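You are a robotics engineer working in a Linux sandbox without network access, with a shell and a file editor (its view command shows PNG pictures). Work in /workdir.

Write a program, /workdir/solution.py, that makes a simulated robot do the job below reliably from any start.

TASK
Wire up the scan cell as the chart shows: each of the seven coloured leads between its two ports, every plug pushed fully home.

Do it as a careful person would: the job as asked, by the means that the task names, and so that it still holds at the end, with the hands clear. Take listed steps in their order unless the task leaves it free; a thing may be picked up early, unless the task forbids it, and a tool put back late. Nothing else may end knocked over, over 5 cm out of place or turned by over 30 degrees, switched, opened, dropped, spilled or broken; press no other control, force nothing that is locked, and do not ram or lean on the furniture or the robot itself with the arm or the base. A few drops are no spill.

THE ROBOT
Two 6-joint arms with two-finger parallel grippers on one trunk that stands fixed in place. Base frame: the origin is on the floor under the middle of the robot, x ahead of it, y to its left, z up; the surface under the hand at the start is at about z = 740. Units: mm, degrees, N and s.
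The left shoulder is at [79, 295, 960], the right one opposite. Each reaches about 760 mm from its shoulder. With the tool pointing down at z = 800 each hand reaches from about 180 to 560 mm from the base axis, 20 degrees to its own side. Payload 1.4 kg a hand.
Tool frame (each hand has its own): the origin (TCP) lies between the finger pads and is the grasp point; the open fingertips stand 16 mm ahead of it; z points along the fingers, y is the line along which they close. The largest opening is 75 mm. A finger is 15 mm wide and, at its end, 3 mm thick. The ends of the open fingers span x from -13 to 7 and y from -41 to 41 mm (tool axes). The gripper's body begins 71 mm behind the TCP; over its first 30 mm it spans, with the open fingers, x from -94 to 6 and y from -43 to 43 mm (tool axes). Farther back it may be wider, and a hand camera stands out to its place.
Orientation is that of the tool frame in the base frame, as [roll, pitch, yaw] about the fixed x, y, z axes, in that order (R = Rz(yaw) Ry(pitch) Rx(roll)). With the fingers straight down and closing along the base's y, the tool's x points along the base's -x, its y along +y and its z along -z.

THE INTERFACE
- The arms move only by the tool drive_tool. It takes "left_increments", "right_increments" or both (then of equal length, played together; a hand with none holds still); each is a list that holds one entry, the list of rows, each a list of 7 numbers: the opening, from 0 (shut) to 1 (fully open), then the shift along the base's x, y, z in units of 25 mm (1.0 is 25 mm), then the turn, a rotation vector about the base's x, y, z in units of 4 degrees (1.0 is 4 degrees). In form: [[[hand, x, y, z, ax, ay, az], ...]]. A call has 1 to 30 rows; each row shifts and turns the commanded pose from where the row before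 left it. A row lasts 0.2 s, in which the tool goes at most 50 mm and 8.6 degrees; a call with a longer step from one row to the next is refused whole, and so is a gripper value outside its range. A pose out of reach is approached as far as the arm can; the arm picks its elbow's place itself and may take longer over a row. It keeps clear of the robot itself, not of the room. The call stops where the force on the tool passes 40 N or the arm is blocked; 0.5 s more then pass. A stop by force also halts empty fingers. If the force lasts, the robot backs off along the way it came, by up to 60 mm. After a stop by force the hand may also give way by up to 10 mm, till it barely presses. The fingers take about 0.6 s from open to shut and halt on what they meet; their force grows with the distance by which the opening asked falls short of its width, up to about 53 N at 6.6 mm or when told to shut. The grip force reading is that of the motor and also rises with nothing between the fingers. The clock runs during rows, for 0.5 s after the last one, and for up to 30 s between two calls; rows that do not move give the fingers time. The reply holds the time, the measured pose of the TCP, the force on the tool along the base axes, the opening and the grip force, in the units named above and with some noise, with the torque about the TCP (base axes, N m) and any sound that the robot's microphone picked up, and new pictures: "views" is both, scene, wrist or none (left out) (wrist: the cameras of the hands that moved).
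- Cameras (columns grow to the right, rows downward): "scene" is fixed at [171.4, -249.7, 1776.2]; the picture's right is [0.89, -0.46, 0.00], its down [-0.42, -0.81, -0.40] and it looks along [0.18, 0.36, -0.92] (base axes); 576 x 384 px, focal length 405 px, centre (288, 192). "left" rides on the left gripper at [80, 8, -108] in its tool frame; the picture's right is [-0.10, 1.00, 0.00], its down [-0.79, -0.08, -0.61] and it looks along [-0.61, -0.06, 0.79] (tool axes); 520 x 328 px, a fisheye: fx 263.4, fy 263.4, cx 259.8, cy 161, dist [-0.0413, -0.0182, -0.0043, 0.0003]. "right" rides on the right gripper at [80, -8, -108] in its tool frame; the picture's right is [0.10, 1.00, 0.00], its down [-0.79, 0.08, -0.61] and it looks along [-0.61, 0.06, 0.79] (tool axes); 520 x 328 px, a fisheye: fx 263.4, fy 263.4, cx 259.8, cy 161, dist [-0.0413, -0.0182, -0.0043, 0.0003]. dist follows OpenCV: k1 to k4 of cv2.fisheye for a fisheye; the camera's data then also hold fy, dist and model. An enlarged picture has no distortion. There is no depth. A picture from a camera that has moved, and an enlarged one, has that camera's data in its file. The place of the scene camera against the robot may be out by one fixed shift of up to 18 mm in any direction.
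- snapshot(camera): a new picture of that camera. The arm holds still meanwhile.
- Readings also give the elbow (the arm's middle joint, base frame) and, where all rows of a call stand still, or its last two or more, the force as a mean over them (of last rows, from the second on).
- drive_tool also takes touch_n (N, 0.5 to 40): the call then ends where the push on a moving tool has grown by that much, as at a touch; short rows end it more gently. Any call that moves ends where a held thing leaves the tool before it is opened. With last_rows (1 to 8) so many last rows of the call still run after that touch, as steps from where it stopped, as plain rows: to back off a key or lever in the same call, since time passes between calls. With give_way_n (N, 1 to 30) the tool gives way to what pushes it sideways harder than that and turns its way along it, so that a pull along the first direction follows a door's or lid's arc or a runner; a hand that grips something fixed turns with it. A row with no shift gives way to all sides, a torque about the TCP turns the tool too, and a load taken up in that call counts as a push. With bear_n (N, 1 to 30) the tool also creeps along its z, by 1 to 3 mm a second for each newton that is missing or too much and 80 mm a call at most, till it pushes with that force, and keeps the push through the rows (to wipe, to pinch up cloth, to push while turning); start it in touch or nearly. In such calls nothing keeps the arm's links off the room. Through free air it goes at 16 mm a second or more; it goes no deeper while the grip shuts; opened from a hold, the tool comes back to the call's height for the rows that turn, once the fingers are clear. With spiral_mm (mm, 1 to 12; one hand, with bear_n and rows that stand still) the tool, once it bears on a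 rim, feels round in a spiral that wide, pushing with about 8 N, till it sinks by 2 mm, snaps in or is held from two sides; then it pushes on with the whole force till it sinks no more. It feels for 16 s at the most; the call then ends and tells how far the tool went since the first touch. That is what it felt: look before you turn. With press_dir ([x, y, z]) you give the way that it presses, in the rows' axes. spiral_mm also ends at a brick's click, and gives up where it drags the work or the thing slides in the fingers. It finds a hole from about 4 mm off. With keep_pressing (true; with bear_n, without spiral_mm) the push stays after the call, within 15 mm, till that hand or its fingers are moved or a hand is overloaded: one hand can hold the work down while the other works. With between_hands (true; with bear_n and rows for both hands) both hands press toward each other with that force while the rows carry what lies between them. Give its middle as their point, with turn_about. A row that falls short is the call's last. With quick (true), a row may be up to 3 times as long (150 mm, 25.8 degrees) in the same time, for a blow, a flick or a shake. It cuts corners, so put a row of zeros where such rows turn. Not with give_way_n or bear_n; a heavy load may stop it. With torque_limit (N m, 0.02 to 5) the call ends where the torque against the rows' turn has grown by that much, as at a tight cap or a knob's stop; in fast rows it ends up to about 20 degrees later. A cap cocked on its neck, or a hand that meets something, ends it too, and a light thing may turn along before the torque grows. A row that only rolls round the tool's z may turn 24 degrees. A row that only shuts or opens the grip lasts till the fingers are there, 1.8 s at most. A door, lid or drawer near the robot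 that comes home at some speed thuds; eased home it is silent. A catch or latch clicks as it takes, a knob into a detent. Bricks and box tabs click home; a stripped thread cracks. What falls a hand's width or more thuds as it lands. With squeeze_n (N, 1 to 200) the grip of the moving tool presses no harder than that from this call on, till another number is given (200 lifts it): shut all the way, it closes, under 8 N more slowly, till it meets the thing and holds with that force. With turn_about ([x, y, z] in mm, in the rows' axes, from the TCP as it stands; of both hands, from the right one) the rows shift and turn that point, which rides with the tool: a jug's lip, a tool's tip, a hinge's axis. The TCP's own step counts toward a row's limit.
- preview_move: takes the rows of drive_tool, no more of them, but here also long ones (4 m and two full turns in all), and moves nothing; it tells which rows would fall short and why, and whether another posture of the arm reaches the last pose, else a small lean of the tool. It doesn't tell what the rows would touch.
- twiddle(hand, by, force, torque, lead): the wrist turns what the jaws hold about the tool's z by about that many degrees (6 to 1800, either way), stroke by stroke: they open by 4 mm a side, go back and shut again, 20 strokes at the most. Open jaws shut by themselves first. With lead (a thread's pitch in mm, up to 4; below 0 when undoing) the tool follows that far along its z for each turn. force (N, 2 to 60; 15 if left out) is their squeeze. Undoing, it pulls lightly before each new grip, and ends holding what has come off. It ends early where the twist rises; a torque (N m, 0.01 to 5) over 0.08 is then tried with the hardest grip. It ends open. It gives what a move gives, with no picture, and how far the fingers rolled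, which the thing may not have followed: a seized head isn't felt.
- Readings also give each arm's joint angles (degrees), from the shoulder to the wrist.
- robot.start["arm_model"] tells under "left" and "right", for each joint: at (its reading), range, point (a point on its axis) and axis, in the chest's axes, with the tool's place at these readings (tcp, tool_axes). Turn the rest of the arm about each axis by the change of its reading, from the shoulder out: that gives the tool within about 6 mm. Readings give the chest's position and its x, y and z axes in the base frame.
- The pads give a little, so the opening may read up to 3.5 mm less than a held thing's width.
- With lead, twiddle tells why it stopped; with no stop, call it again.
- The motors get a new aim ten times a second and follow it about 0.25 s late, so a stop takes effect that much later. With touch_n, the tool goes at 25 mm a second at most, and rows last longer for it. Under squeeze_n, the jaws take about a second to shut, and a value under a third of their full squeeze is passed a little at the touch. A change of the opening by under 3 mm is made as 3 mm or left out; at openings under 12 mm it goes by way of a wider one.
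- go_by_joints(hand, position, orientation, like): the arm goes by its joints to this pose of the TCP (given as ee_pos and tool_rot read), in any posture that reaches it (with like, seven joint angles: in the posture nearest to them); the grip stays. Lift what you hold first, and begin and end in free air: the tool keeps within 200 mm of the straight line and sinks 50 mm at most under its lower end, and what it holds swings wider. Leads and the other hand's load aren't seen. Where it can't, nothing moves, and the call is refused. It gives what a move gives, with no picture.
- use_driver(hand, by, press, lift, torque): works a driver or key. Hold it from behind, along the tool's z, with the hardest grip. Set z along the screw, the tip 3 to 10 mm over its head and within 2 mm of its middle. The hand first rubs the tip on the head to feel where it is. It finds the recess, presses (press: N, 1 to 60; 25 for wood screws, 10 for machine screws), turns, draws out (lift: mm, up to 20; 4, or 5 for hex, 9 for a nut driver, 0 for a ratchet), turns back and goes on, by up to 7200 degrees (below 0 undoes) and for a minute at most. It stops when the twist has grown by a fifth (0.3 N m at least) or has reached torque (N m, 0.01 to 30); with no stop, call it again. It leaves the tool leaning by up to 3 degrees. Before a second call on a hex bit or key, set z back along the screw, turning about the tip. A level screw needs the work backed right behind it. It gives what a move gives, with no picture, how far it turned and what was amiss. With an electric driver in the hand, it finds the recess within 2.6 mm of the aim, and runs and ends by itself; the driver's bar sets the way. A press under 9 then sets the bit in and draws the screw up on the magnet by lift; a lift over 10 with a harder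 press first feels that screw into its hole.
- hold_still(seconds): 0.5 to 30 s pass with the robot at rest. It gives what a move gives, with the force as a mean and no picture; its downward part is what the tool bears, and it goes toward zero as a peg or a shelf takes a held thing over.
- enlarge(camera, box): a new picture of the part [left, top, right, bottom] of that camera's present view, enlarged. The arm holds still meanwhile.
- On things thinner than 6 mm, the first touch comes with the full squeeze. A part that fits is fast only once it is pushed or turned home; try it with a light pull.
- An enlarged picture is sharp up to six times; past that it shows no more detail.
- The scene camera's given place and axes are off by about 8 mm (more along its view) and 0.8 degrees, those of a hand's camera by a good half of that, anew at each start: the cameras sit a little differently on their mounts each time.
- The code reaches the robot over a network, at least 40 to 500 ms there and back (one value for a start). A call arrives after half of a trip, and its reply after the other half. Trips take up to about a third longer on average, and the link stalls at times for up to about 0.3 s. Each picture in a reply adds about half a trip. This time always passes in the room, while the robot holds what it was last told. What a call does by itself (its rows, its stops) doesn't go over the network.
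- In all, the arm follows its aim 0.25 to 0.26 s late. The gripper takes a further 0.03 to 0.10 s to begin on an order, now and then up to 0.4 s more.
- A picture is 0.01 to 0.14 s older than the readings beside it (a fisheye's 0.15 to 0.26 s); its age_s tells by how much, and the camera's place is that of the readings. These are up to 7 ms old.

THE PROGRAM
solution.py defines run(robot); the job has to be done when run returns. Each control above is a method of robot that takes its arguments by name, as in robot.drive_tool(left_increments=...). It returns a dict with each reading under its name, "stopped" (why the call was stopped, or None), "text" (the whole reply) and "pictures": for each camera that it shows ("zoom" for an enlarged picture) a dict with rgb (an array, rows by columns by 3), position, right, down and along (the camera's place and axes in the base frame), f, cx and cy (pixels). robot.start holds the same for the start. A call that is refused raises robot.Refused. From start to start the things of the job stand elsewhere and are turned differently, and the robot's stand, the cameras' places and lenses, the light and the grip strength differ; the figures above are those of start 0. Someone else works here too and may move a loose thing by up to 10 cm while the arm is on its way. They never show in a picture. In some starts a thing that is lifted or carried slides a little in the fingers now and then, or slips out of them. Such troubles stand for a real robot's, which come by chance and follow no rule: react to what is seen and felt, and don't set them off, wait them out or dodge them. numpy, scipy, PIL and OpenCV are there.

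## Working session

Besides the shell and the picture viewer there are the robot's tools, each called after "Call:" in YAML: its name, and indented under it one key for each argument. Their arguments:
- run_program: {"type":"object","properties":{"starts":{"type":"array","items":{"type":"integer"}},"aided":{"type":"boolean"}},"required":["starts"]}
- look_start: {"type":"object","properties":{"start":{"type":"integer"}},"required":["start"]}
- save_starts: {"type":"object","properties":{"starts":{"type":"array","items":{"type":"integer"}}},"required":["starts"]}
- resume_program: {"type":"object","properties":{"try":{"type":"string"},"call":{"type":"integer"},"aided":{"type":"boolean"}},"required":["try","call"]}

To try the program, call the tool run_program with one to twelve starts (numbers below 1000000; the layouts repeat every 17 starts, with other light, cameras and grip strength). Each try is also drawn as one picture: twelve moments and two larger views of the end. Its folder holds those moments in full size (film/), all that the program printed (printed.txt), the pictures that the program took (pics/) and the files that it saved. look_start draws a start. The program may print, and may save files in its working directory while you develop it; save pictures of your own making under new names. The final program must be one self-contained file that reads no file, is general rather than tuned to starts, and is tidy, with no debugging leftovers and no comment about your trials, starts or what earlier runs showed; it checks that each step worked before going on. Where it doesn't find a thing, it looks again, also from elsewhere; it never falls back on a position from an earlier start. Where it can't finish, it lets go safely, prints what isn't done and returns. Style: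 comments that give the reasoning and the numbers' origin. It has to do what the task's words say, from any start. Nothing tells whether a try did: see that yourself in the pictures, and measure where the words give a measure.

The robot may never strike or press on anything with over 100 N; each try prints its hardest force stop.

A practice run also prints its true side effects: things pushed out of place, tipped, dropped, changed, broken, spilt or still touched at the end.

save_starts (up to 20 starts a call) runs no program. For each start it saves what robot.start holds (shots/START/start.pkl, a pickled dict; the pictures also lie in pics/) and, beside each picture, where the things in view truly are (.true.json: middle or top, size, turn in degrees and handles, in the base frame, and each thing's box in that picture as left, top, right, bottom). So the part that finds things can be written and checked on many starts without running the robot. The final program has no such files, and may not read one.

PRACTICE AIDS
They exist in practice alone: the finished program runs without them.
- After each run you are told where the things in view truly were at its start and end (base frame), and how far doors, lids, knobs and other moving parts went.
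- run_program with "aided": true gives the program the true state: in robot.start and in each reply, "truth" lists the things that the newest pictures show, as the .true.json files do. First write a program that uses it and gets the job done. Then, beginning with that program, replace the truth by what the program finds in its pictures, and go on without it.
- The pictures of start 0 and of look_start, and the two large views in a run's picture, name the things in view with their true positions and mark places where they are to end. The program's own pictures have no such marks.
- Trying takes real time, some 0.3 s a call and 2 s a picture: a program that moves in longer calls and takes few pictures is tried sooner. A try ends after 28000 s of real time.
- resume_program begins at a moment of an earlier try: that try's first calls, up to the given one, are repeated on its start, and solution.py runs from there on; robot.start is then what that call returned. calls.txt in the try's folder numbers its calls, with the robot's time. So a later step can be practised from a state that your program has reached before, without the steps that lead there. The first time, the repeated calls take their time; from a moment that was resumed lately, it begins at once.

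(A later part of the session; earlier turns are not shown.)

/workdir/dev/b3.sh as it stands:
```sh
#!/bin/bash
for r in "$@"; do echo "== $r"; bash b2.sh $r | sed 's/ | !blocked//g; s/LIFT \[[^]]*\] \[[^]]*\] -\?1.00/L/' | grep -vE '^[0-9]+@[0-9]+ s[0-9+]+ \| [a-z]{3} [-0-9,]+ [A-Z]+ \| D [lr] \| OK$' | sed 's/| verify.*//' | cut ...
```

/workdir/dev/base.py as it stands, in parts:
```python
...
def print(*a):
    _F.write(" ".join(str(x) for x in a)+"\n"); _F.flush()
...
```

Call:
run_program:
  starts: [47,37,34,35,36,40,41,42,43,45,48]
  aided: true

```text
start 47: the program ran to its end; ended at 1098 s after 532 calls; force stops 0; side effects: none; picture: runs/021_start47/film.png
truly, at the start (base frame, mm): blue lead middle [379.0, 333.0, 744.0]; blue plug middle [509.0, 298.0, 746.0], turned -117.0 degrees; blue plug middle [483.0, 253.0, 746.0], turned -113.0 degrees; yellow lead middle [328.0, -66.0, 743.0]; yellow plug middle [459.0, -47.0, 746.0], turned -91.0 degrees; yellow plug middle [458.0, -89.0, 746.0], turned -91.0 degrees; green lead middle [334.0, 313.0, 743.0]; green plug middle [438.0, 398.0, 747.0], turned -60.0 degrees; green plug middle [456.0, 361.0, 747.0], turned -59.0 degrees; orange lead middle [292.0, 131.0, 743.0]; orange plug middle [430.0, 148.0, 746.0], turned -84.0 degrees; orange plug middle [413.0, 113.0, 746.0], turned -82.0 degrees; purple lead middle [376.0, -279.0, 743.0]; purple plug middle [498.0, -321.0, 746.0], turned -118.0 degrees; purple plug middle [478.0, -358.0, 746.0], turned -118.0 degrees; red lead middle [348.0, 52.0, 743.0]
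truly, at the end (base frame, mm): blue lead middle [429.0, 321.0, 761.0]; blue plug middle [543.0, 425.0, 773.0], turned -87.0 degrees; blue plug middle [544.0, 196.0, 773.0], turned 87.0 degrees; yellow lead middle [448.0, 269.0, 757.0]; yellow plug middle [545.0, 155.0, 772.0], turned -90.0 degrees; yellow plug middle [545.0, 384.0, 772.0], turned -90.0 degrees; green lead middle [452.0, 165.0, 765.0]; green plug middle [545.0, 290.0, 772.0], turned -177.0 degrees; green plug middle [545.0, 115.0, 772.0], turned 90.0 degrees; orange lead middle [440.0, 37.0, 763.0]; orange plug middle [545.0, 75.0, 772.0], turned -90.0 degrees; orange plug middle [545.0, -95.0, 772.0], turned -90.0 degrees; purple lead middle [426.0, -69.0, 755.0]; purple plug middle [542.0, 35.0, 772.0], turned -90.0 degrees; purple plug middle [542.0, -179.0, 772.0], turned -90.0 degrees; red lead middle [442.0, -152.0, 751.0]

start 37: the program ran to its end; ended at 1210 s after 691 calls; force stops 0; side effects: none; picture: runs/021_start37/film.png
truly, at the start (base frame, mm): blue lead middle [374.0, 143.0, 743.0]; blue plug middle [471.0, 233.0, 746.0], turned -56.0 degrees; blue plug middle [494.0, 198.0, 746.0], turned -57.0 degrees; yellow lead middle [356.0, -42.0, 743.0]; yellow plug middle [478.0, -101.0, 746.0], turned -126.0 degrees; yellow plug middle [449.0, -132.0, 746.0], turned -119.0 degrees; green lead middle [317.0, 315.0, 743.0]; green plug middle [448.0, 338.0, 746.0], turned -89.0 degrees; green plug middle [449.0, 296.0, 746.0], turned -89.0 degrees; orange lead middle [301.0, 84.0, 744.0]; orange plug middle [428.0, 111.0, 747.0], turned -88.0 degrees; orange plug middle [434.0, 69.0, 746.0], turned -88.0 degrees; purple lead middle [294.0, -296.0,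 743.0]; purple plug middle [424.0, -333.0, 746.0], turned -110.0 degrees; purple plug middle [397.0, -363.0, 746.0], turned -108.0 degrees; red lead middle [342.0, -17.0, 745.0]
truly, at the end (base frame, mm): blue lead middle [429.0, 260.0, 753.0]; blue plug middle [545.0, 376.0, 772.0], turned -90.0 degrees; blue plug middle [544.0, 145.0, 772.0], turned -90.0 degrees; yellow lead middle [454.0, 198.0, 768.0]; yellow plug middle [544.0, 105.0, 772.0], turned -90.0 degrees; yellow plug middle [545.0, 334.0, 772.0], turned -90.0 degrees; green lead middle [422.0, 145.0, 754.0]; green plug middle [545.0, 240.0, 772.0], turned -90.0 degrees; green plug middle [545.0, 65.0, 772.0], turned -90.0 degrees; orange lead middle [421.0, -65.0, 756.0]; orange plug middle [545.0, 25.0, 772.0], turned -90.0 degrees; orange plug middle [545.0, -145.0, 772.0], turned -90.0 degrees; purple lead middle [428.0, -121.0, 758.0]; purple plug middle [542.0, -15.0, 771.0], turned -90.0 degrees; purple plug middle [542.0, -229.0, 772.0], turned -91.0 degrees; red lead middle [463.0, -178.0, 764.0]

start 34: the program ran to its end; ended at 1053 s after 478 calls; force stops 0; side effects: none; picture: runs/021_start34/film.png
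truly, at the start (base frame, mm): blue lead middle [329.0, 308.0, 743.0]; blue plug middle [461.0, 301.0, 746.0], turned -102.0 degrees; blue plug middle [453.0, 260.0, 746.0], turned -102.0 degrees; yellow lead middle [336.0, -82.0, 743.0]; yellow plug middle [454.0, -32.0, 746.0], turned -69.0 degrees; yellow plug middle [469.0, -71.0, 746.0], turned -69.0 degrees; green lead middle [384.0, 469.0, 743.0]; green plug middle [515.0, 445.0, 746.0], turned -110.0 degrees; green plug middle [500.0, 405.0, 746.0], turned -110.0 degrees; orange lead middle [348.0, 130.0, 743.0]; orange plug middle [479.0, 149.0, 746.0], turned -91.0 degrees; orange plug middle [478.0, 107.0, 746.0], turned -91.0 degrees; purple lead middle [264.0, -241.0, 742.0]; purple plug middle [394.0, -247.0, 746.0], turned -102.0 degrees; purple plug middle [385.0, -288.0, 746.0], turned -102.0 degrees; red lead middle [353.0, -3.0, 743.0]
truly, at the end (base frame, mm): blue lead middle [429.0, 312.0, 754.0]; blue plug middle [545.0, 426.0, 772.0], turned -90.0 degrees; blue plug middle [545.0, 195.0, 772.0], turned -90.0 degrees; yellow lead middle [427.0, 269.0, 759.0]; yellow plug middle [545.0, 384.0, 772.0], turned -141.0 degrees; yellow plug middle [545.0, 155.0, 772.0], turned -90.0 degrees; green lead middle [421.0, 206.0, 756.0]; green plug middle [545.0, 290.0, 772.0], turned -90.0 degrees; green plug middle [545.0, 115.0, 772.0], turned -90.0 degrees; orange lead middle [421.0, -12.0, 754.0]; orange plug middle [545.0, 75.0, 772.0], turned -90.0 degrees; orange plug middle [545.0, -95.0, 772.0], turned -90.0 degrees; purple lead middle [428.0, -72.0, 753.0]; purple plug middle [542.0, 35.0, 772.0], turned -90.0 degrees; purple plug middle [542.0, -179.0, 772.0], turned -90.0 degrees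; red lead middle [441.0, -153.0, 753.0]

start 35: the program ran to its end; ended at 1048 s after 538 calls; force stops 0; side effects: none; picture: runs/021_start35/film.png
truly, at the start (base frame, mm): blue lead middle [347.0, 294.0, 743.0]; blue plug middle [479.0, 283.0, 746.0], turned -104.0 degrees; blue plug middle [469.0, 242.0, 746.0], turned -104.0 degrees; yellow lead middle [330.0, -98.0, 744.0]; yellow plug middle [451.0, -41.0, 746.0], turned -73.0 degrees; yellow plug middle [460.0, -83.0, 746.0], turned -77.0 degrees; green lead middle [347.0, 397.0, 743.0]; green plug middle [479.0, 378.0, 746.0], turned -107.0 degrees; green plug middle [466.0, 338.0, 746.0], turned -107.0 degrees; orange lead middle [367.0, 136.0, 743.0]; orange plug middle [490.0, 185.0, 746.0], turned -77.0 degrees; orange plug middle [499.0, 144.0, 746.0], turned -77.0 degrees; purple lead middle [373.0, -283.0, 743.0]; purple plug middle [500.0, -255.0, 746.0], turned -87.0 degrees; purple plug middle [502.0, -297.0, 746.0], turned -87.0 degrees; red lead middle [308.0, 55.0, 743.0]
truly, at the end (base frame, mm): blue lead middle [430.0, 314.0, 752.0]; blue plug middle [545.0, 426.0, 772.0], turned -90.0 degrees; blue plug middle [545.0, 195.0, 772.0], turned -90.0 degrees; yellow lead middle [428.0, 269.0, 754.0]; yellow plug middle [545.0, 384.0, 772.0], turned -90.0 degrees; yellow plug middle [545.0, 155.0, 772.0], turned -90.0 degrees; green lead middle [421.0, 205.0, 755.0]; green plug middle [545.0, 290.0, 772.0], turned -90.0 degrees; green plug middle [545.0, 115.0, 772.0], turned -90.0 degrees; orange lead middle [421.0, -14.0, 755.0]; orange plug middle [545.0, 75.0, 772.0], turned -90.0 degrees; orange plug middle [545.0, -95.0, 772.0], turned -90.0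 degrees; purple lead middle [428.0, -72.0, 751.0]; purple plug middle [542.0, 35.0, 772.0], turned -89.0 degrees; purple plug middle [542.0, -179.0, 772.0], turned -90.0 degrees; red lead middle [452.0, -151.0, 762.0]

start 36: the program ran to its end; ended at 924 s after 511 calls; force stops 0; side effects: none; picture: runs/021_start36/film.png
truly, at the start (base frame, mm): blue lead middle [376.0, 196.0, 743.0]; blue plug middle [488.0, 266.0, 746.0], turned -67.0 degrees; blue plug middle [505.0, 227.0, 746.0], turned -67.0 degrees; yellow lead middle [331.0, -77.0, 743.0]; yellow plug middle [459.0, -43.0, 746.0], turned -84.0 degrees; yellow plug middle [463.0, -84.0, 746.0], turned -84.0 degrees; green lead middle [347.0, 452.0, 743.0]; green plug middle [477.0, 429.0, 746.0], turned -109.0 degrees; green plug middle [463.0, 389.0, 746.0], turned -109.0 degrees; orange lead middle [375.0, 140.0, 745.0]; orange plug middle [511.0, 165.0, 746.0], turned -87.0 degrees; orange plug middle [497.0, 140.0, 746.0], turned -75.0 degrees; purple lead middle [294.0, -294.0, 743.0]; purple plug middle [419.0, -260.0, 746.0], turned -84.0 degrees; purple plug middle [423.0, -302.0, 746.0], turned -84.0 degrees; red lead middle [381.0, 104.0, 746.0]
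truly, at the end (base frame, mm): blue lead middle [430.0, 311.0, 753.0]; blue plug middle [545.0, 426.0, 772.0], turned -90.0 degrees; blue plug middle [545.0, 195.0, 772.0], turned -90.0 degrees; yellow lead middle [445.0, 265.0, 758.0]; yellow plug middle [545.0, 155.0, 772.0], turned -90.0 degrees; yellow plug middle [545.0, 384.0, 772.0], turned -89.0 degrees; green lead middle [422.0, 215.0, 756.0]; green plug middle [545.0, 290.0, 772.0], turned -90.0 degrees; green plug middle [545.0, 115.0, 771.0], turned -90.0 degrees; orange lead middle [421.0, -10.0, 755.0]; orange plug middle [545.0, 75.0, 772.0], turned -90.0 degrees; orange plug middle [545.0, -95.0, 772.0], turned -90.0 degrees; purple lead middle [427.0, -70.0, 754.0]; purple plug middle [542.0, 35.0, 772.0], turned -90.0 degrees; purple plug middle [542.0, -179.0, 772.0], turned -90.0 degrees; red lead middle [442.0, -152.0, 752.0]

start 40: the program ran to its end; ended at 908 s after 508 calls; force stops 0; side effects: none; picture: runs/021_start40/film.png
truly, at the start (base frame, mm): blue lead middle [371.0, 262.0, 744.0]; blue plug middle [497.0, 263.0, 746.0], turned -101.0 degrees; blue plug middle [502.0, 223.0, 746.0], turned -99.0 degrees; yellow lead middle [298.0, -38.0, 743.0]; yellow plug middle [430.0, -28.0, 746.0], turned -95.0 degrees; yellow plug middle [426.0, -70.0, 746.0], turned -95.0 degrees; green lead middle [321.0, 314.0, 744.0]; green plug middle [442.0, 375.0, 746.0], turned -72.0 degrees; green plug middle [448.0, 335.0, 746.0], turned -71.0 degrees; orange lead middle [382.0, 98.0, 743.0]; orange plug middle [498.0, 161.0, 746.0], turned -70.0 degrees; orange plug middle [512.0, 122.0, 746.0], turned -70.0 degrees; purple lead middle [341.0, -391.0, 743.0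]; purple plug middle [434.0, -301.0, 746.0], turned -56.0 degrees; purple plug middle [458.0, -336.0, 746.0], turned -56.0 degrees; red lead middle [378.0, -21.0, 744.0]
truly, at the end (base frame, mm): blue lead middle [431.0, 312.0, 751.0]; blue plug middle [544.0, 426.0, 772.0], turned -90.0 degrees; blue plug middle [544.0, 195.0, 772.0], turned -90.0 degrees; yellow lead middle [457.0, 257.0, 766.0]; yellow plug middle [544.0, 155.0, 772.0], turned -90.0 degrees; yellow plug middle [545.0, 384.0, 772.0], turned -90.0 degrees; green lead middle [420.0, 203.0, 757.0]; green plug middle [545.0, 290.0, 772.0], turned -90.0 degrees; green plug middle [545.0, 115.0, 772.0], turned -90.0 degrees; orange lead middle [421.0, -9.0, 757.0]; orange plug middle [545.0, 75.0, 772.0], turned -90.0 degrees; orange plug middle [545.0, -95.0, 772.0], turned -90.0 degrees; purple lead middle [428.0, -74.0, 751.0]; purple plug middle [542.0, 35.0, 771.0], turned -88.0 degrees; purple plug middle [542.0, -179.0, 772.0], turned -90.0 degrees; red lead middle [443.0, -161.0, 757.0]

start 41: the program ran to its end; ended at 1053 s after 550 calls; force stops 0; side effects: none; picture: runs/021_start41/film.png
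truly, at the start (base frame, mm): blue lead middle [276.0, 101.0, 744.0]; blue plug middle [385.0, 176.0, 746.0], turned -62.0 degrees; blue plug middle [403.0, 138.0, 747.0], turned -65.0 degrees; yellow lead middle [336.0, -67.0, 745.0]; yellow plug middle [458.0, -119.0, 746.0], turned -122.0 degrees; yellow plug middle [435.0, -155.0, 746.0], turned -118.0 degrees; green lead middle [390.0, 212.0, 743.0]; green plug middle [499.0, 179.0, 746.0], turned -89.0 degrees; green plug middle [500.0, 137.0, 746.0], turned -89.0 degrees; orange lead middle [378.0, 85.0, 743.0]; orange plug middle [511.0, 83.0, 746.0], turned -100.0 degrees; orange plug middle [502.0, 42.0, 746.0], turned -100.0 degrees; purple lead middle [350.0, -353.0, 743.0]; purple plug middle [477.0, -378.0, 746.0], turned -110.0 degrees; purple plug middle [463.0, -417.0, 746.0], turned -110.0 degrees; red lead middle [376.0, -42.0, 745.0]
truly, at the end (base frame, mm): blue lead middle [428.0, 206.0, 758.0]; blue plug middle [544.0, 326.0, 773.0], turned -90.0 degrees; blue plug middle [544.0, 95.0, 772.0], turned -90.0 degrees; yellow lead middle [450.0, 168.0, 757.0]; yellow plug middle [545.0, 55.0, 772.0], turned -90.0 degrees; yellow plug middle [545.0, 284.0, 772.0], turned -90.0 degrees; green lead middle [427.0, 122.0, 756.0]; green plug middle [545.0, 190.0, 772.0], turned -90.0 degrees; green plug middle [545.0, 15.0, 772.0], turned -90.0 degrees; orange lead middle [421.0, -113.0, 755.0]; orange plug middle [545.0, -25.0, 772.0], turned -90.0 degrees; orange plug middle [545.0, -195.0, 772.0], turned -90.0 degrees; purple lead middle [428.0, -171.0, 751.0]; purple plug middle [542.0, -65.0, 772.0], turned -90.0 degrees; purple plug middle [542.0, -279.0, 772.0], turned -90.0 degrees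; red lead middle [450.0, -252.0, 760.0]

start 42: the program ran to its end; ended at 1553 s after 727 calls; force stops 1, the hardest at 44 N; side effects: none; picture: runs/021_start42/film.png
truly, at the start (base frame, mm): blue lead middle [284.0, 209.0, 743.0]; blue plug middle [401.0, 270.0, 746.0], turned -72.0 degrees; blue plug middle [414.0, 230.0, 746.0], turned -72.0 degrees; yellow lead middle [370.0, -33.0, 743.0]; yellow plug middle [500.0, -6.0, 746.0], turned -88.0 degrees; yellow plug middle [502.0, -48.0, 746.0], turned -88.0 degrees; green lead middle [309.0, 312.0, 743.0]; green plug middle [418.0, 387.0, 746.0], turned -64.0 degrees; green plug middle [436.0, 349.0, 746.0], turned -64.0 degrees; orange lead middle [382.0, 212.0, 747.0]; orange plug middle [501.0, 157.0, 746.0], turned -125.0 degrees; orange plug middle [477.0, 122.0, 746.0], turned -125.0 degrees; purple lead middle [277.0, -322.0, 743.0]; purple plug middle [382.0, -245.0, 746.0], turned -63.0 degrees; purple plug middle [401.0, -283.0, 746.0], turned -63.0 degrees; red lead middle [357.0, 34.0, 743.0]
truly, at the end (base frame, mm): blue lead middle [431.0, 312.0, 750.0]; blue plug middle [544.0, 426.0, 772.0], turned -90.0 degrees; blue plug middle [544.0, 195.0, 771.0], turned -90.0 degrees; yellow lead middle [432.0, 282.0, 766.0]; yellow plug middle [545.0, 384.0, 772.0], turned -90.0 degrees; yellow plug middle [545.0, 155.0, 771.0], turned -13.0 degrees; green lead middle [421.0, 200.0, 754.0]; green plug middle [545.0, 290.0, 772.0], turned -90.0 degrees; green plug middle [545.0, 115.0, 772.0], turned -90.0 degrees; orange lead middle [440.0, -8.0, 760.0]; orange plug middle [545.0, -95.0, 772.0], turned -90.0 degrees; orange plug middle [545.0, 75.0, 772.0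], turned -90.0 degrees; purple lead middle [431.0, -72.0, 760.0]; purple plug middle [542.0, 35.0, 773.0], turned -90.0 degrees; purple plug middle [542.0, -178.0, 772.0], turned -92.0 degrees; red lead middle [458.0, -142.0, 755.0]

start 43: the program ran to its end; ended at 1630 s after 714 calls; force stops 0; side effects: none; picture: runs/021_start43/film.png
truly, at the start (base frame, mm): blue lead middle [331.0, 305.0, 743.0]; blue plug middle [446.0, 370.0, 746.0], turned -69.0 degrees; blue plug middle [460.0, 331.0, 746.0], turned -69.0 degrees; yellow lead middle [379.0, -94.0, 746.0]; yellow plug middle [486.0, -22.0, 746.0], turned -63.0 degrees; yellow plug middle [506.0, -60.0, 746.0], turned -63.0 degrees; green lead middle [376.0, 479.0, 743.0]; green plug middle [508.0, 493.0, 746.0], turned -93.0 degrees; green plug middle [506.0, 451.0, 746.0], turned -93.0 degrees; orange lead middle [326.0, 202.0, 744.0]; orange plug middle [442.0, 264.0, 746.0], turned -72.0 degrees; orange plug middle [456.0, 225.0, 746.0], turned -69.0 degrees; purple lead middle [313.0, -228.0, 743.0]; purple plug middle [440.0, -202.0, 746.0], turned -88.0 degrees; purple plug middle [442.0, -244.0, 746.0], turned -88.0 degrees; red lead middle [313.0, 213.0, 745.0]
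truly, at the end (base frame, mm): blue lead middle [429.0, 362.0, 753.0]; blue plug middle [544.0, 476.0, 772.0], turned -90.0 degrees; blue plug middle [544.0, 245.0, 772.0], turned -90.0 degrees; yellow lead middle [427.0, 322.0, 758.0]; yellow plug middle [545.0, 434.0, 772.0], turned -90.0 degrees; yellow plug middle [545.0, 205.0, 772.0], turned -90.0 degrees; green lead middle [421.0, 251.0, 755.0]; green plug middle [545.0, 340.0, 772.0], turned -90.0 degrees; green plug middle [545.0, 165.0, 772.0], turned -90.0 degrees; orange lead middle [441.0, 14.0, 763.0]; orange plug middle [545.0, 125.0, 772.0], turned -100.0 degrees; orange plug middle [544.0, -45.0, 772.0], turned -90.0 degrees; purple lead middle [428.0, -27.0, 760.0]; purple plug middle [542.0, 85.0, 772.0], turned -90.0 degrees; purple plug middle [542.0, -129.0, 772.0], turned -90.0 degrees; red lead middle [444.0, -102.0, 764.0]

start 45: the program ran to its end; ended at 1161 s after 593 calls; force stops 0; side effects: none; picture: runs/021_start45/film.png
truly, at the start (base frame, mm): blue lead middle [363.0, 45.0, 745.0]; blue plug middle [469.0, 121.0, 746.0], turned -67.0 degrees; blue plug middle [490.0, 84.0, 747.0], turned -64.0 degrees; yellow lead middle [291.0, -219.0, 743.0]; yellow plug middle [411.0, -162.0, 746.0], turned -74.0 degrees; yellow plug middle [423.0, -202.0, 746.0], turned -74.0 degrees; green lead middle [371.0, 216.0, 743.0]; green plug middle [501.0, 242.0, 746.0], turned -88.0 degrees; green plug middle [503.0, 200.0, 746.0], turned -88.0 degrees; orange lead middle [365.0, 46.0, 744.0]; orange plug middle [491.0, 8.0, 746.0], turned -114.0 degrees; orange plug middle [474.0, -30.0, 746.0], turned -115.0 degrees; purple lead middle [331.0, -330.0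, 744.0]; purple plug middle [445.0, -391.0, 746.0], turned -128.0 degrees; purple plug middle [419.0, -425.0, 746.0], turned -127.0 degrees; red lead middle [392.0, -130.0, 743.0]
truly, at the end (base frame, mm): blue lead middle [430.0, 153.0, 759.0]; blue plug middle [544.0, 275.0, 772.0], turned -88.0 degrees; blue plug middle [544.0, 45.0, 772.0], turned -91.0 degrees; yellow lead middle [429.0, 120.0, 754.0]; yellow plug middle [545.0, 234.0, 772.0], turned -90.0 degrees; yellow plug middle [545.0, 5.0, 772.0], turned -90.0 degrees; green lead middle [421.0, 48.0, 755.0]; green plug middle [545.0, 140.0, 772.0], turned -90.0 degrees; green plug middle [545.0, -35.0, 772.0], turned -90.0 degrees; orange lead middle [421.0, -156.0, 754.0]; orange plug middle [545.0, -75.0, 772.0], turned -90.0 degrees; orange plug middle [545.0, -245.0, 772.0], turned -90.0 degrees; purple lead middle [427.0, -221.0, 752.0]; purple plug middle [542.0, -115.0, 772.0], turned -90.0 degrees; purple plug middle [542.0, -329.0, 772.0], turned -91.0 degrees; red lead middle [448.0, -290.0, 753.0]

start 48: the program ran to its end; ended at 958 s after 512 calls; force stops 0; side effects: none; picture: runs/021_start48/film.png
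truly, at the start (base frame, mm): blue lead middle [365.0, 224.0, 743.0]; blue plug middle [486.0, 170.0, 746.0], turned -123.0 degrees; blue plug middle [463.0, 135.0, 746.0], turned -123.0 degrees; yellow lead middle [275.0, -112.0, 743.0]; yellow plug middle [407.0, -116.0, 746.0], turned -101.0 degrees; yellow plug middle [399.0, -157.0, 746.0], turned -101.0 degrees; green lead middle [340.0, 312.0, 743.0]; green plug middle [469.0, 281.0, 746.0], turned -113.0 degrees; green plug middle [452.0, 242.0, 746.0], turned -113.0 degrees; orange lead middle [379.0, 20.0, 743.0]; orange plug middle [496.0, 82.0, 746.0], turned -71.0 degrees; orange plug middle [510.0, 42.0, 746.0], turned -71.0 degrees; purple lead middle [280.0, -312.0, 743.0]; purple plug middle [406.0, -341.0, 746.0], turned -112.0 degrees; purple plug middle [391.0, -380.0, 746.0], turned -112.0 degrees; red lead middle [382.0, -111.0, 743.0]
truly, at the end (base frame, mm): blue lead middle [429.0, 208.0, 753.0]; blue plug middle [545.0, 326.0, 772.0], turned -90.0 degrees; blue plug middle [544.0, 95.0, 772.0], turned -90.0 degrees; yellow lead middle [428.0, 178.0, 756.0]; yellow plug middle [544.0, 284.0, 772.0], turned -90.0 degrees; yellow plug middle [544.0, 55.0, 772.0], turned -90.0 degrees; green lead middle [421.0, 100.0, 754.0]; green plug middle [545.0, 190.0, 771.0], turned -90.0 degrees; green plug middle [545.0, 15.0, 772.0], turned -90.0 degrees; orange lead middle [421.0, -112.0, 757.0]; orange plug middle [545.0, -25.0, 772.0], turned -90.0 degrees; orange plug middle [545.0, -195.0, 772.0], turned -90.0 degrees; purple lead middle [427.0, -170.0, 754.0]; purple plug middle [542.0, -65.0, 772.0], turned -90.0 degrees; purple plug middle [542.0, -279.0, 772.0], turned -90.0 degrees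; red lead middle [441.0, -249.0, 757.0]
```

```bash
cd /workdir; cd dev; sed -i 's/D \[lr\] \\| OK/D [lr]( \\| L)? \\| OK/' b3.sh; bash b3.sh 021_start{47,37,34,35,36,40,41,42,43,45,48} | grep -v "CLEAR.*\]$"
```

```text
== 021_start47
0@16 s0+14 | CLEAR gre -121,302,29  | to [-70 382 25] | hold 32 16 5.20 0.63 0 32
8@189 s6+8 | ora -146,17,8 SLI | D r | hold 26 -24 8.00 0.00 0 14 | OK
11@262 s9+5 | pur -202,-121,-57 RSU | D r | hold 32 8 4.22 0.45 0 32 | OK
12@285 s10+4 | bla -128,-297,-26 PSB | D r | hold 32 16 5.36 0.79 0 32 | L | OK
15@364 s13+1 | gre -190,63,130 LGO | RELAY left 32 180 [-190 60 60] | pick True 12.10
16@383 s13+1 | gre -184,64,79 LGO | D l | TOW l 1.66 [-178 18 2] [45 -60 0]
17@399 s13+1 | gre -136,8,102 LGO | RELAY right 32 0 [-130 0 0] | pick True 12.10
18@415 s13+1 | gre -138,35,74 LGO | D l | pick True 11.70 | OK
19@439 s14+0 | AGAIN orange 14.60 [-0 1 -2] | inspect 0.50 [40 3 6 0 -0 0]
20@512 s14+0 | cpu 112.28
== 021_start37
1@35 s0+14 | blu -88,187,33 LSD | D l | !thud left the
5@121 s3+11 | yel -148,-146,-61 LSS | D l | MISSED | OK
7@176 s5+9 | pur -245,-319,-93 RSU | RELAY right 10 0 [-190 -310 0]
9@218 s6+8 | bla -143,-264,-72 PSB | D r | hold 26 -24 8.00 0.00 0 14 | pick True 14.30 | L | held 0.41 [7 0 4 -0 2 -0] 1.00 | MISSED | held 0.48 [0 -0 0 0 -0 -0] 1.00 | MISSED | held 0.58 [14 -0 -4 0 -9 0] 0.57 | ASIDE [0 -60 0] 
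10@263 s6+8 | red -75,-8,-40 SCP | RELAY left 32 0 [-190 -110 0] | hold 26 28 8.00 0.00 0 14
13@332 s8+6 | red -220,-97,-49 PSA | D r | L | !thud thud thud | OK
14@361 s9+5 | red -132,-322,-4 SCP | D r | held 1.21 [-1 0 0 0 -5 1] 1.00 | OK
19@489 s14+0 | inspect 0.31 [11 -5 6 0 -0 178] | inspect 0.44 [35 3 6 0 0 -0]
20@563 s14+0
21@594 s14+0
22@618 s12+2 | pur -17,-61,3 SCS | D r | !pop | OK
23@643 s13+1 | yel -19,288,-0 LSS | D l | hold 26 -24 8.00 0.00 0 14 | !pop | pick True 18.30 | OK
24@671 s14+0 | cpu 141.79
== 021_start34
4@105 s3+11 | yel -151,188,61 LSS | D l | pick True 12.00 | OK
10@243 s8+6 | pur -162,-343,-11 SCS | D r | MISSED | OK
16@394 s14+0
17@459 s14+0 | cpu 92.37
== 021_start35
5@129 s3+11 | yel -168,186,94 LSS | D l | pick True 11.80 | held 0.80 [11 -0 -4 -0 -15 -1] 0.61 | ASIDE [0 -90 0] 0.00
15@351 s11+3 | ora -132,-87,33 SCL | D l | hold 32 0 6.24 5.77 0 32 | pick False 32.50
16@364 s11+3 | ora -132,-83,35 SCL | D l | hold 32 -24 5.61 2.74 0 32 | OK
18@417 s13+1 | gre -125,72,-35 SCG | D l | hold 28 0 4.14 0.00 0 28 | OK
19@441 s14+0 | inspect 0.47 [39 -3 6 -0 -0 0] | inspect 0.44 [31 -4 6 0 -0 0] | inspect 0.47 [36 -0 6 -0 0 0] | inspect 0.47 [35 -1 6 -0 0 0] | AGAIN black 14.90 [-3 -0 1]
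20@518 s14+0 | cpu 129.03
== 021_start36
3@80 s2+12 | CLEAR ora -64,44,15  | to [-70 13 7] | hold 26 -24 8.00 0.00 0 14
12@281 s9+5 | pur -172,-346,-71 RSU | D r | hold 28 0 4.28 0.00 0 28 | OK
17@400 s14+0 | inspect 0.47 [33 -4 6 -0 0 0]
18@465 s14+0
19@492 s14+0 | cpu 100.88
== 021_start40
9@221 s8+6 | red -75,-25,-44 SCP | D l | hold 26 28 8.00 0.00 0 14 | pick True 15.20 | L | OK
10@251 s9+5 | red -199,-174,-77 PSA | RELAY left 32 0 [-170 -180 0] | hold 32 8 4.10 0.33 0 32
12@294 s10+4 | ora -58,68,14 SCL | D l | hold 26 -24 8.49 0.49 0 14 | L | OK
13@326 s11+3 | ora -114,-95,-26 SLI | D r | MISSED | OK
15@385 s13+1 | gre -117,145,22 LGO | D l | pick False 32.00
17@423 s14+0 | inspect 0.48 [35 -0 6 -0 -0 -0] | inspect 0.43 [32 -4 6 -0 -0 1]
18@488 s14+0 | cpu 98.47
== 021_start41
9@203 s6+8 | red -78,-36,-13 SCP | D r | hold 26 -24 8.00 0.00 0 14 | OK
10@231 s7+7 | red -72,5,16 PSA | D r | hold 26 -24 8.00 0.00 0 14 | OK
15@353 s12+1
16@363 s12+2 | blu -162,166,21 SCD | D l | hold 26 -24 28.00 0.00 0 14 | TOW l 7.27 [-236 132 0] [-15 -90 0]
17@378 s12+2 | blu -182,90,36 SCD | D l | L | held 0.85 [14 -0 -0 -0 -1 -1] 1.00 | ASIDE [15 60 0] 0.00
20@454 s14+0 | inspect 0.37 [19 -0 6 0 -0 -178] | AGAIN black 14.70 [-6 0 5]
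21@531 s14+0 | cpu 160.46
== 021_start42
0@16 s0+14 | CLEAR gre -141,291,25  | to [-170 361 25] | hold 32 8 3.20 1.94 0 32
2@61 s1+13 | blu -138,135,-7 SCD | D l | hold 32 32 7.00 3.33 0 32 | OK
10@241 s8+6 | bla -195,-276,-107 RSP | RELAY left 32 0 [-110 -210 0] | hold 26 0 3.19 0.79 0 26
13@306 s10+4 | ora -85,74,-40 SCL | D l | hold 32 16 13.27 11.20 0 32 | snag 0.48 0.32 | pick False 25.70
14@326 s10+4 | ora -81,75,-42 SCL | D l | hold 32 0 10.12 7.25 16 32 | TOW l 8.71 [-160 152 8] [-75 105 0] | !out of reach force on 44 N
16@370 s11+3 | ora -181,-156,-93 SLI | RELAY left 32 0 [-110 -190 0]
20@460 s14+0 | inspect 0.46 [36 -4 6 -0 -0 0]
21@525 s14+0 | inspect 0.43 [31 0 6 0 -0 -0]
22@558 s14+0
23@582 s11+3 | blu -16,101,-5 SCD | D l | !pop | OK
24@608 s12+2 | yel -16,289,-0 LSS | D l | hold 28 -24 7.66 1.13 0 28 | !pop | L | ASIDE [0 -60 0] 0.00
25@634 s12+2 | yel -19,60,-0 LSS | D l | hold 32 8 5.54 1.62 0 32 | !pop | L | OK
26@664 s13+1 | yel -187,147,-128 SCS | RELAY left -10 0 [-90 150 0] | pick True 18.00
27@683 s13+1 | yel -81,151,7 SCS | D l | pick True 11.70 | OK
28@707 s14+0 | cpu 141.14
== 021_start43
6@150 s4+10 | pur -117,-348,2 SCS | RELAY right 32 0 [-110 -180 0]
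13@310 s10+4 | red -146,-58,-29 PSA | D r | hold 26 -24 8.01 0.01 0 14 | pick True 15.20 | OK
14@338 s11+3 | red -24,-71,9 SCP | TOW l 3.90 [-60 -77 0] [-60 -60 0] | !pop
15@354 s10+4 | red -92,-126,7 SCP | D l | pick True 15.20 | OK
16@380 s11+3 | RESTART | pur -15,-274,0 RSU | D r | hold 26 -24 17.84 9.84 0 14 | !pop | L | OK
17@411 s11+3 | pur -196,-133,59 SCS | D l | TOW l 0.85 [-215 -168 0] [105 -15 0]
18@426 s11+3 | pur -79,-162,34 SCS | D l | pick True 15.20 | OK
19@448 s12+2 | ora -130,-33,89 SLI | D r | hold 26 -24 9.28 0.19 0 14 | L | held 0.96 [5 -0 1 0 0 -1] 1.00 | OK
20@477 s13+1 | ora -170,-100,12 SCL | D l | pick True 11.80 | OK
21@500 s14+0 | AGAIN black 14.80 [-3 -0 1]
22@572 s14+0
23@601 s14+0
24@625 s12+2 | red -16,-100,1 SCP | D l | hold 26 0 3.30 0.90 0 26 | !pop | L | !pop thud | OK
25@651 s13+1 | red -119,-196,-148 PSA | RELAY left -10 0 [-190 -110 0] | pick True 15.20 | !out of reach
26@671 s13+1 | red -184,-122,-8 PSA | D r | pick True 11.80 | OK
27@694 s14+0 | cpu 149.12
== 021_start45
4@104 s3+11 | yel -136,129,43 LSS | D l | hold 32 0 3.25 0.28 0 32 | OK
7@168 s5+9 | pur -140,-410,-65 RSU | D r | snag 0.82 0.12 | pick False 25.70
8@187 s5+9 | pur -122,-440,-77 RSU | D r | TOW r 1.60 [-135 -389 3] [30 90 0]
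12@275 s8+6 | bla -237,-127,118 PSB | D r | hold 26 -24 8.00 0.00 0 14 | L | held 0.76 [10 0 -5 -0 1 0] 1.00 | ASIDE [0 -60 0] 0.00
13@305 s8+6 | ora -116,77,-61 SLI | RELAY left 32 0 [-130 40 0] | hold 26 32 5.99 0.39 0 26 | pick False 26.00
14@316 s8+6 | ora -115,84,-62 SLI | RELAY left 32 0 [-150 50 0] | hold 26 28 8.00 0.00 0 14
16@365 s9+5 | bla -164,-323,99 RSP | RELAY right 10 0 [-150 -310 0]
22@508 s14+0
23@574 s14+0 | cpu 109.78
== 021_start48
7@164 s4+10 | yel -119,-201,-22 SCS | D r | hold 26 28 8.00 0.00 0 14 | L | OK
16@395 s13+1 | gre -109,147,17 LGO | D l | hold 32 8 3.77 0.00 0 32 | OK
17@419 s14+0 | inspect 0.40 [34 -2 6 -0 0 1] | inspect 0.33 [39 -2 6 0 -0 4] | inspect 0.42 [31 -5 6 -0 0 -0] | AGAIN orange 14.80 [1 -0 -0]
18@493 s14+0 | cpu 111.81
```

```bash
cd /workdir/dev; cat > v9.py <<'E'
import sys,re,glob,numpy as np
for f in sorted(sum([glob.glob('/workdir/runs/%s*/out.txt'%a) for a in sys.argv[1:]],[])):
    V=[];ag=0
    for l in open(f):
        m=re.match(r'\d+ verify (\w+) ([-\d.]+) \[(.*)\]',l)
        if m: V.append((m[1][:3],float(m[2]),[float(x) for x in m[3].split()]))
        ag+='AGAIN' in l
    print(f.split('/')[3],'pushes',ag)
    for i in range(0,len(V),14):
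        print('  ',' '.join('%s%s%4.1f%s'%(c[:2] if i==0 else '  ','?' if s<.6 else '',v[0],"'" if abs(v[5])>1.5 else ' ') for c,s,v in V[i:i+14]))
E
python3 v9.py 021
```

```text
021_start34 pushes 0
   bl 0.4  ye 0.4  gr 0.1  bl 0.4  ye 0.0  gr-0.1  or-0.6  pu-0.1  re 0.0  or 0.1  pu 0.5  bl 0.5  re-0.3  bl 0.4 
      0.4     0.5'    0.1     0.3     0.2    -0.1    -0.1    -0.1    -0.0     0.1     0.5     0.6    -0.3     0.4 
021_start35 pushes 1
   bl 0.2  ye 0.5' gr 0.3  bl 0.1  ye-1.3  gr-0.0  or-0.2  pu-0.2  re 0.1  or 0.1  pu 0.3  bl 0.2  re 0.2  bl 0.0 
      0.2     0.5     0.3     0.2     0.2     0.0    -0.1    -0.2     0.2     0.1     0.2     0.5     0.2     0.0 
021_start36 pushes 0
   bl 0.2  ye 0.3  gr 0.3  bl 0.2  ye 0.2  gr-0.2  or-0.4  pu 0.3  re 0.0  or 0.2  pu 0.5  bl 0.6  re 0.0  bl 0.3 
      0.2    -1.4     0.3     0.1     0.3    -0.2    -0.2     0.3     0.1     0.3     0.5     0.7    -0.2     0.2 
      0.2     0.6     0.3     0.1     0.2    -0.2    -0.0     0.2     0.0     0.3     0.6     0.4    -0.3     0.2 
021_start37 pushes 0
   bl 0.3  ye-3.3  gr 0.6  bl 0.3  ye-0.8  gr-0.1  or-0.6  pu-1.0' re-0.4  or 0.3  pu 0.2  bl 0.7  re 0.2  bl-0.2 
      0.3    -3.3     0.5     0.2    -0.8    -0.1    -0.4    -1.3'   -0.8     0.2     0.3     0.8     0.1    -0.1 
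      0.4    -3.3     0.6     0.3    -0.8    -0.1    -0.5    -1.4'   -0.5     0.1     0.1     0.6     0.0    -0.1 
      0.4     0.4     0.5     0.2    -0.8     0.1    -0.2    -0.7    -0.5     0.3     0.1     0.8     0.1    -0.1 
021_start40 pushes 0
   bl 0.3  ye 0.4  gr 0.3  bl 0.4  ye-0.3  gr-0.1  or-0.1  pu-0.3' re-0.5  or 0.3  pu 0.7  bl 0.6  re-0.2  bl 0.2 
      0.4     0.4     0.2     0.4    -0.2    -0.1    -0.1    -0.3'   -0.5     0.2     0.8     0.5    -0.3     0.2 
021_start41 pushes 1
   bl 0.8  ye 0.4  gr 0.1  bl 0.4  ye 0.2  gr?15.0  or? 0.1  pu 0.0  re 0.0  or 0.1  pu 0.5  bl 2.3  re 0.0  bl 0.0 
      0.8     0.3     0.1     0.4     0.2     0.3     0.1     0.1    -0.1     0.1     0.5     0.7     0.0     0.1 
021_start42 pushes 0
   bl 0.3  ye-1.2  gr 0.2  bl-1.4' ye-1.6  gr-0.1  or-0.3  pu 0.5  re-0.1  or 0.2  pu 0.2  bl 0.4  re 0.3  bl 0.5 
      0.3    -1.2     0.3    -1.5'   -1.6    -0.0    -0.5     0.5    -0.2     0.2     0.1     0.5     0.1     0.5 
      0.2    -1.3     0.3    -1.5'   -1.7    -0.0    -0.5     0.5    -0.2     0.3     0.1     0.5     0.1     0.5 
      0.3     0.4     0.3    -0.1    -0.3     0.1    -0.5     0.5    -0.2     0.2     0.2     0.6     0.4     0.5 
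021_start43 pushes 1
   bl 0.3  ye 0.3  gr 0.3  bl 0.3  ye 0.2  gr 0.1  or 0.1  pu 0.3  re-1.3  or 0.2  pu 0.4  bl 0.4  re-1.4' bl 0.4 
      0.3     0.4     0.3     0.3     0.3     0.1    -0.1     0.3    -1.4     0.2     0.4     0.4    -1.1'    0.5 
      0.3     0.2     0.3     0.3     0.3     0.1     0.1     0.3    -1.5     0.2     0.5     0.4    -1.3'    0.5 
      0.3     0.3     0.2     0.3     0.2     0.2    -0.3     0.3    -0.1    -0.6     0.4     0.4     0.1     0.5 
021_start45 pushes 0
   bl 0.4' ye 0.6  gr 0.4  bl 0.3  ye-0.2  gr-0.2  or-0.2  pu 0.4  re 0.2  or 0.2  pu-0.2  bl 0.4  re 0.2  bl 0.3 
      0.3'    0.6     0.4     0.4    -0.2    -0.1    -0.5     0.4     0.1     0.3     0.0     0.4     0.1     0.3 
021_start47 pushes 1
   bl-0.6' ye 0.2  gr 0.3  bl 0.2' ye 0.1  gr 0.3  or 0.2  pu 0.4  re 0.1  or 0.1  pu 0.6  bl 0.8  re-0.4  bl 0.4 
     -0.7'    0.3     0.3     0.1'    0.1     0.2    -0.1     0.3     0.2     0.2     0.6     0.7    -0.3     0.4 
021_start48 pushes 1
   bl 0.3  ye-0.7  gr-0.0  bl 0.1  ye-0.5  gr-0.2  or-0.3  pu 0.2  re 0.5  or 0.2  pu 0.5  bl 0.4  re 0.0  bl-0.2 
      0.2    -0.9    -0.0     0.1    -0.6    -0.2     0.3     0.3     0.6     0.1     0.5     0.4     0.0'   -0.2 
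```

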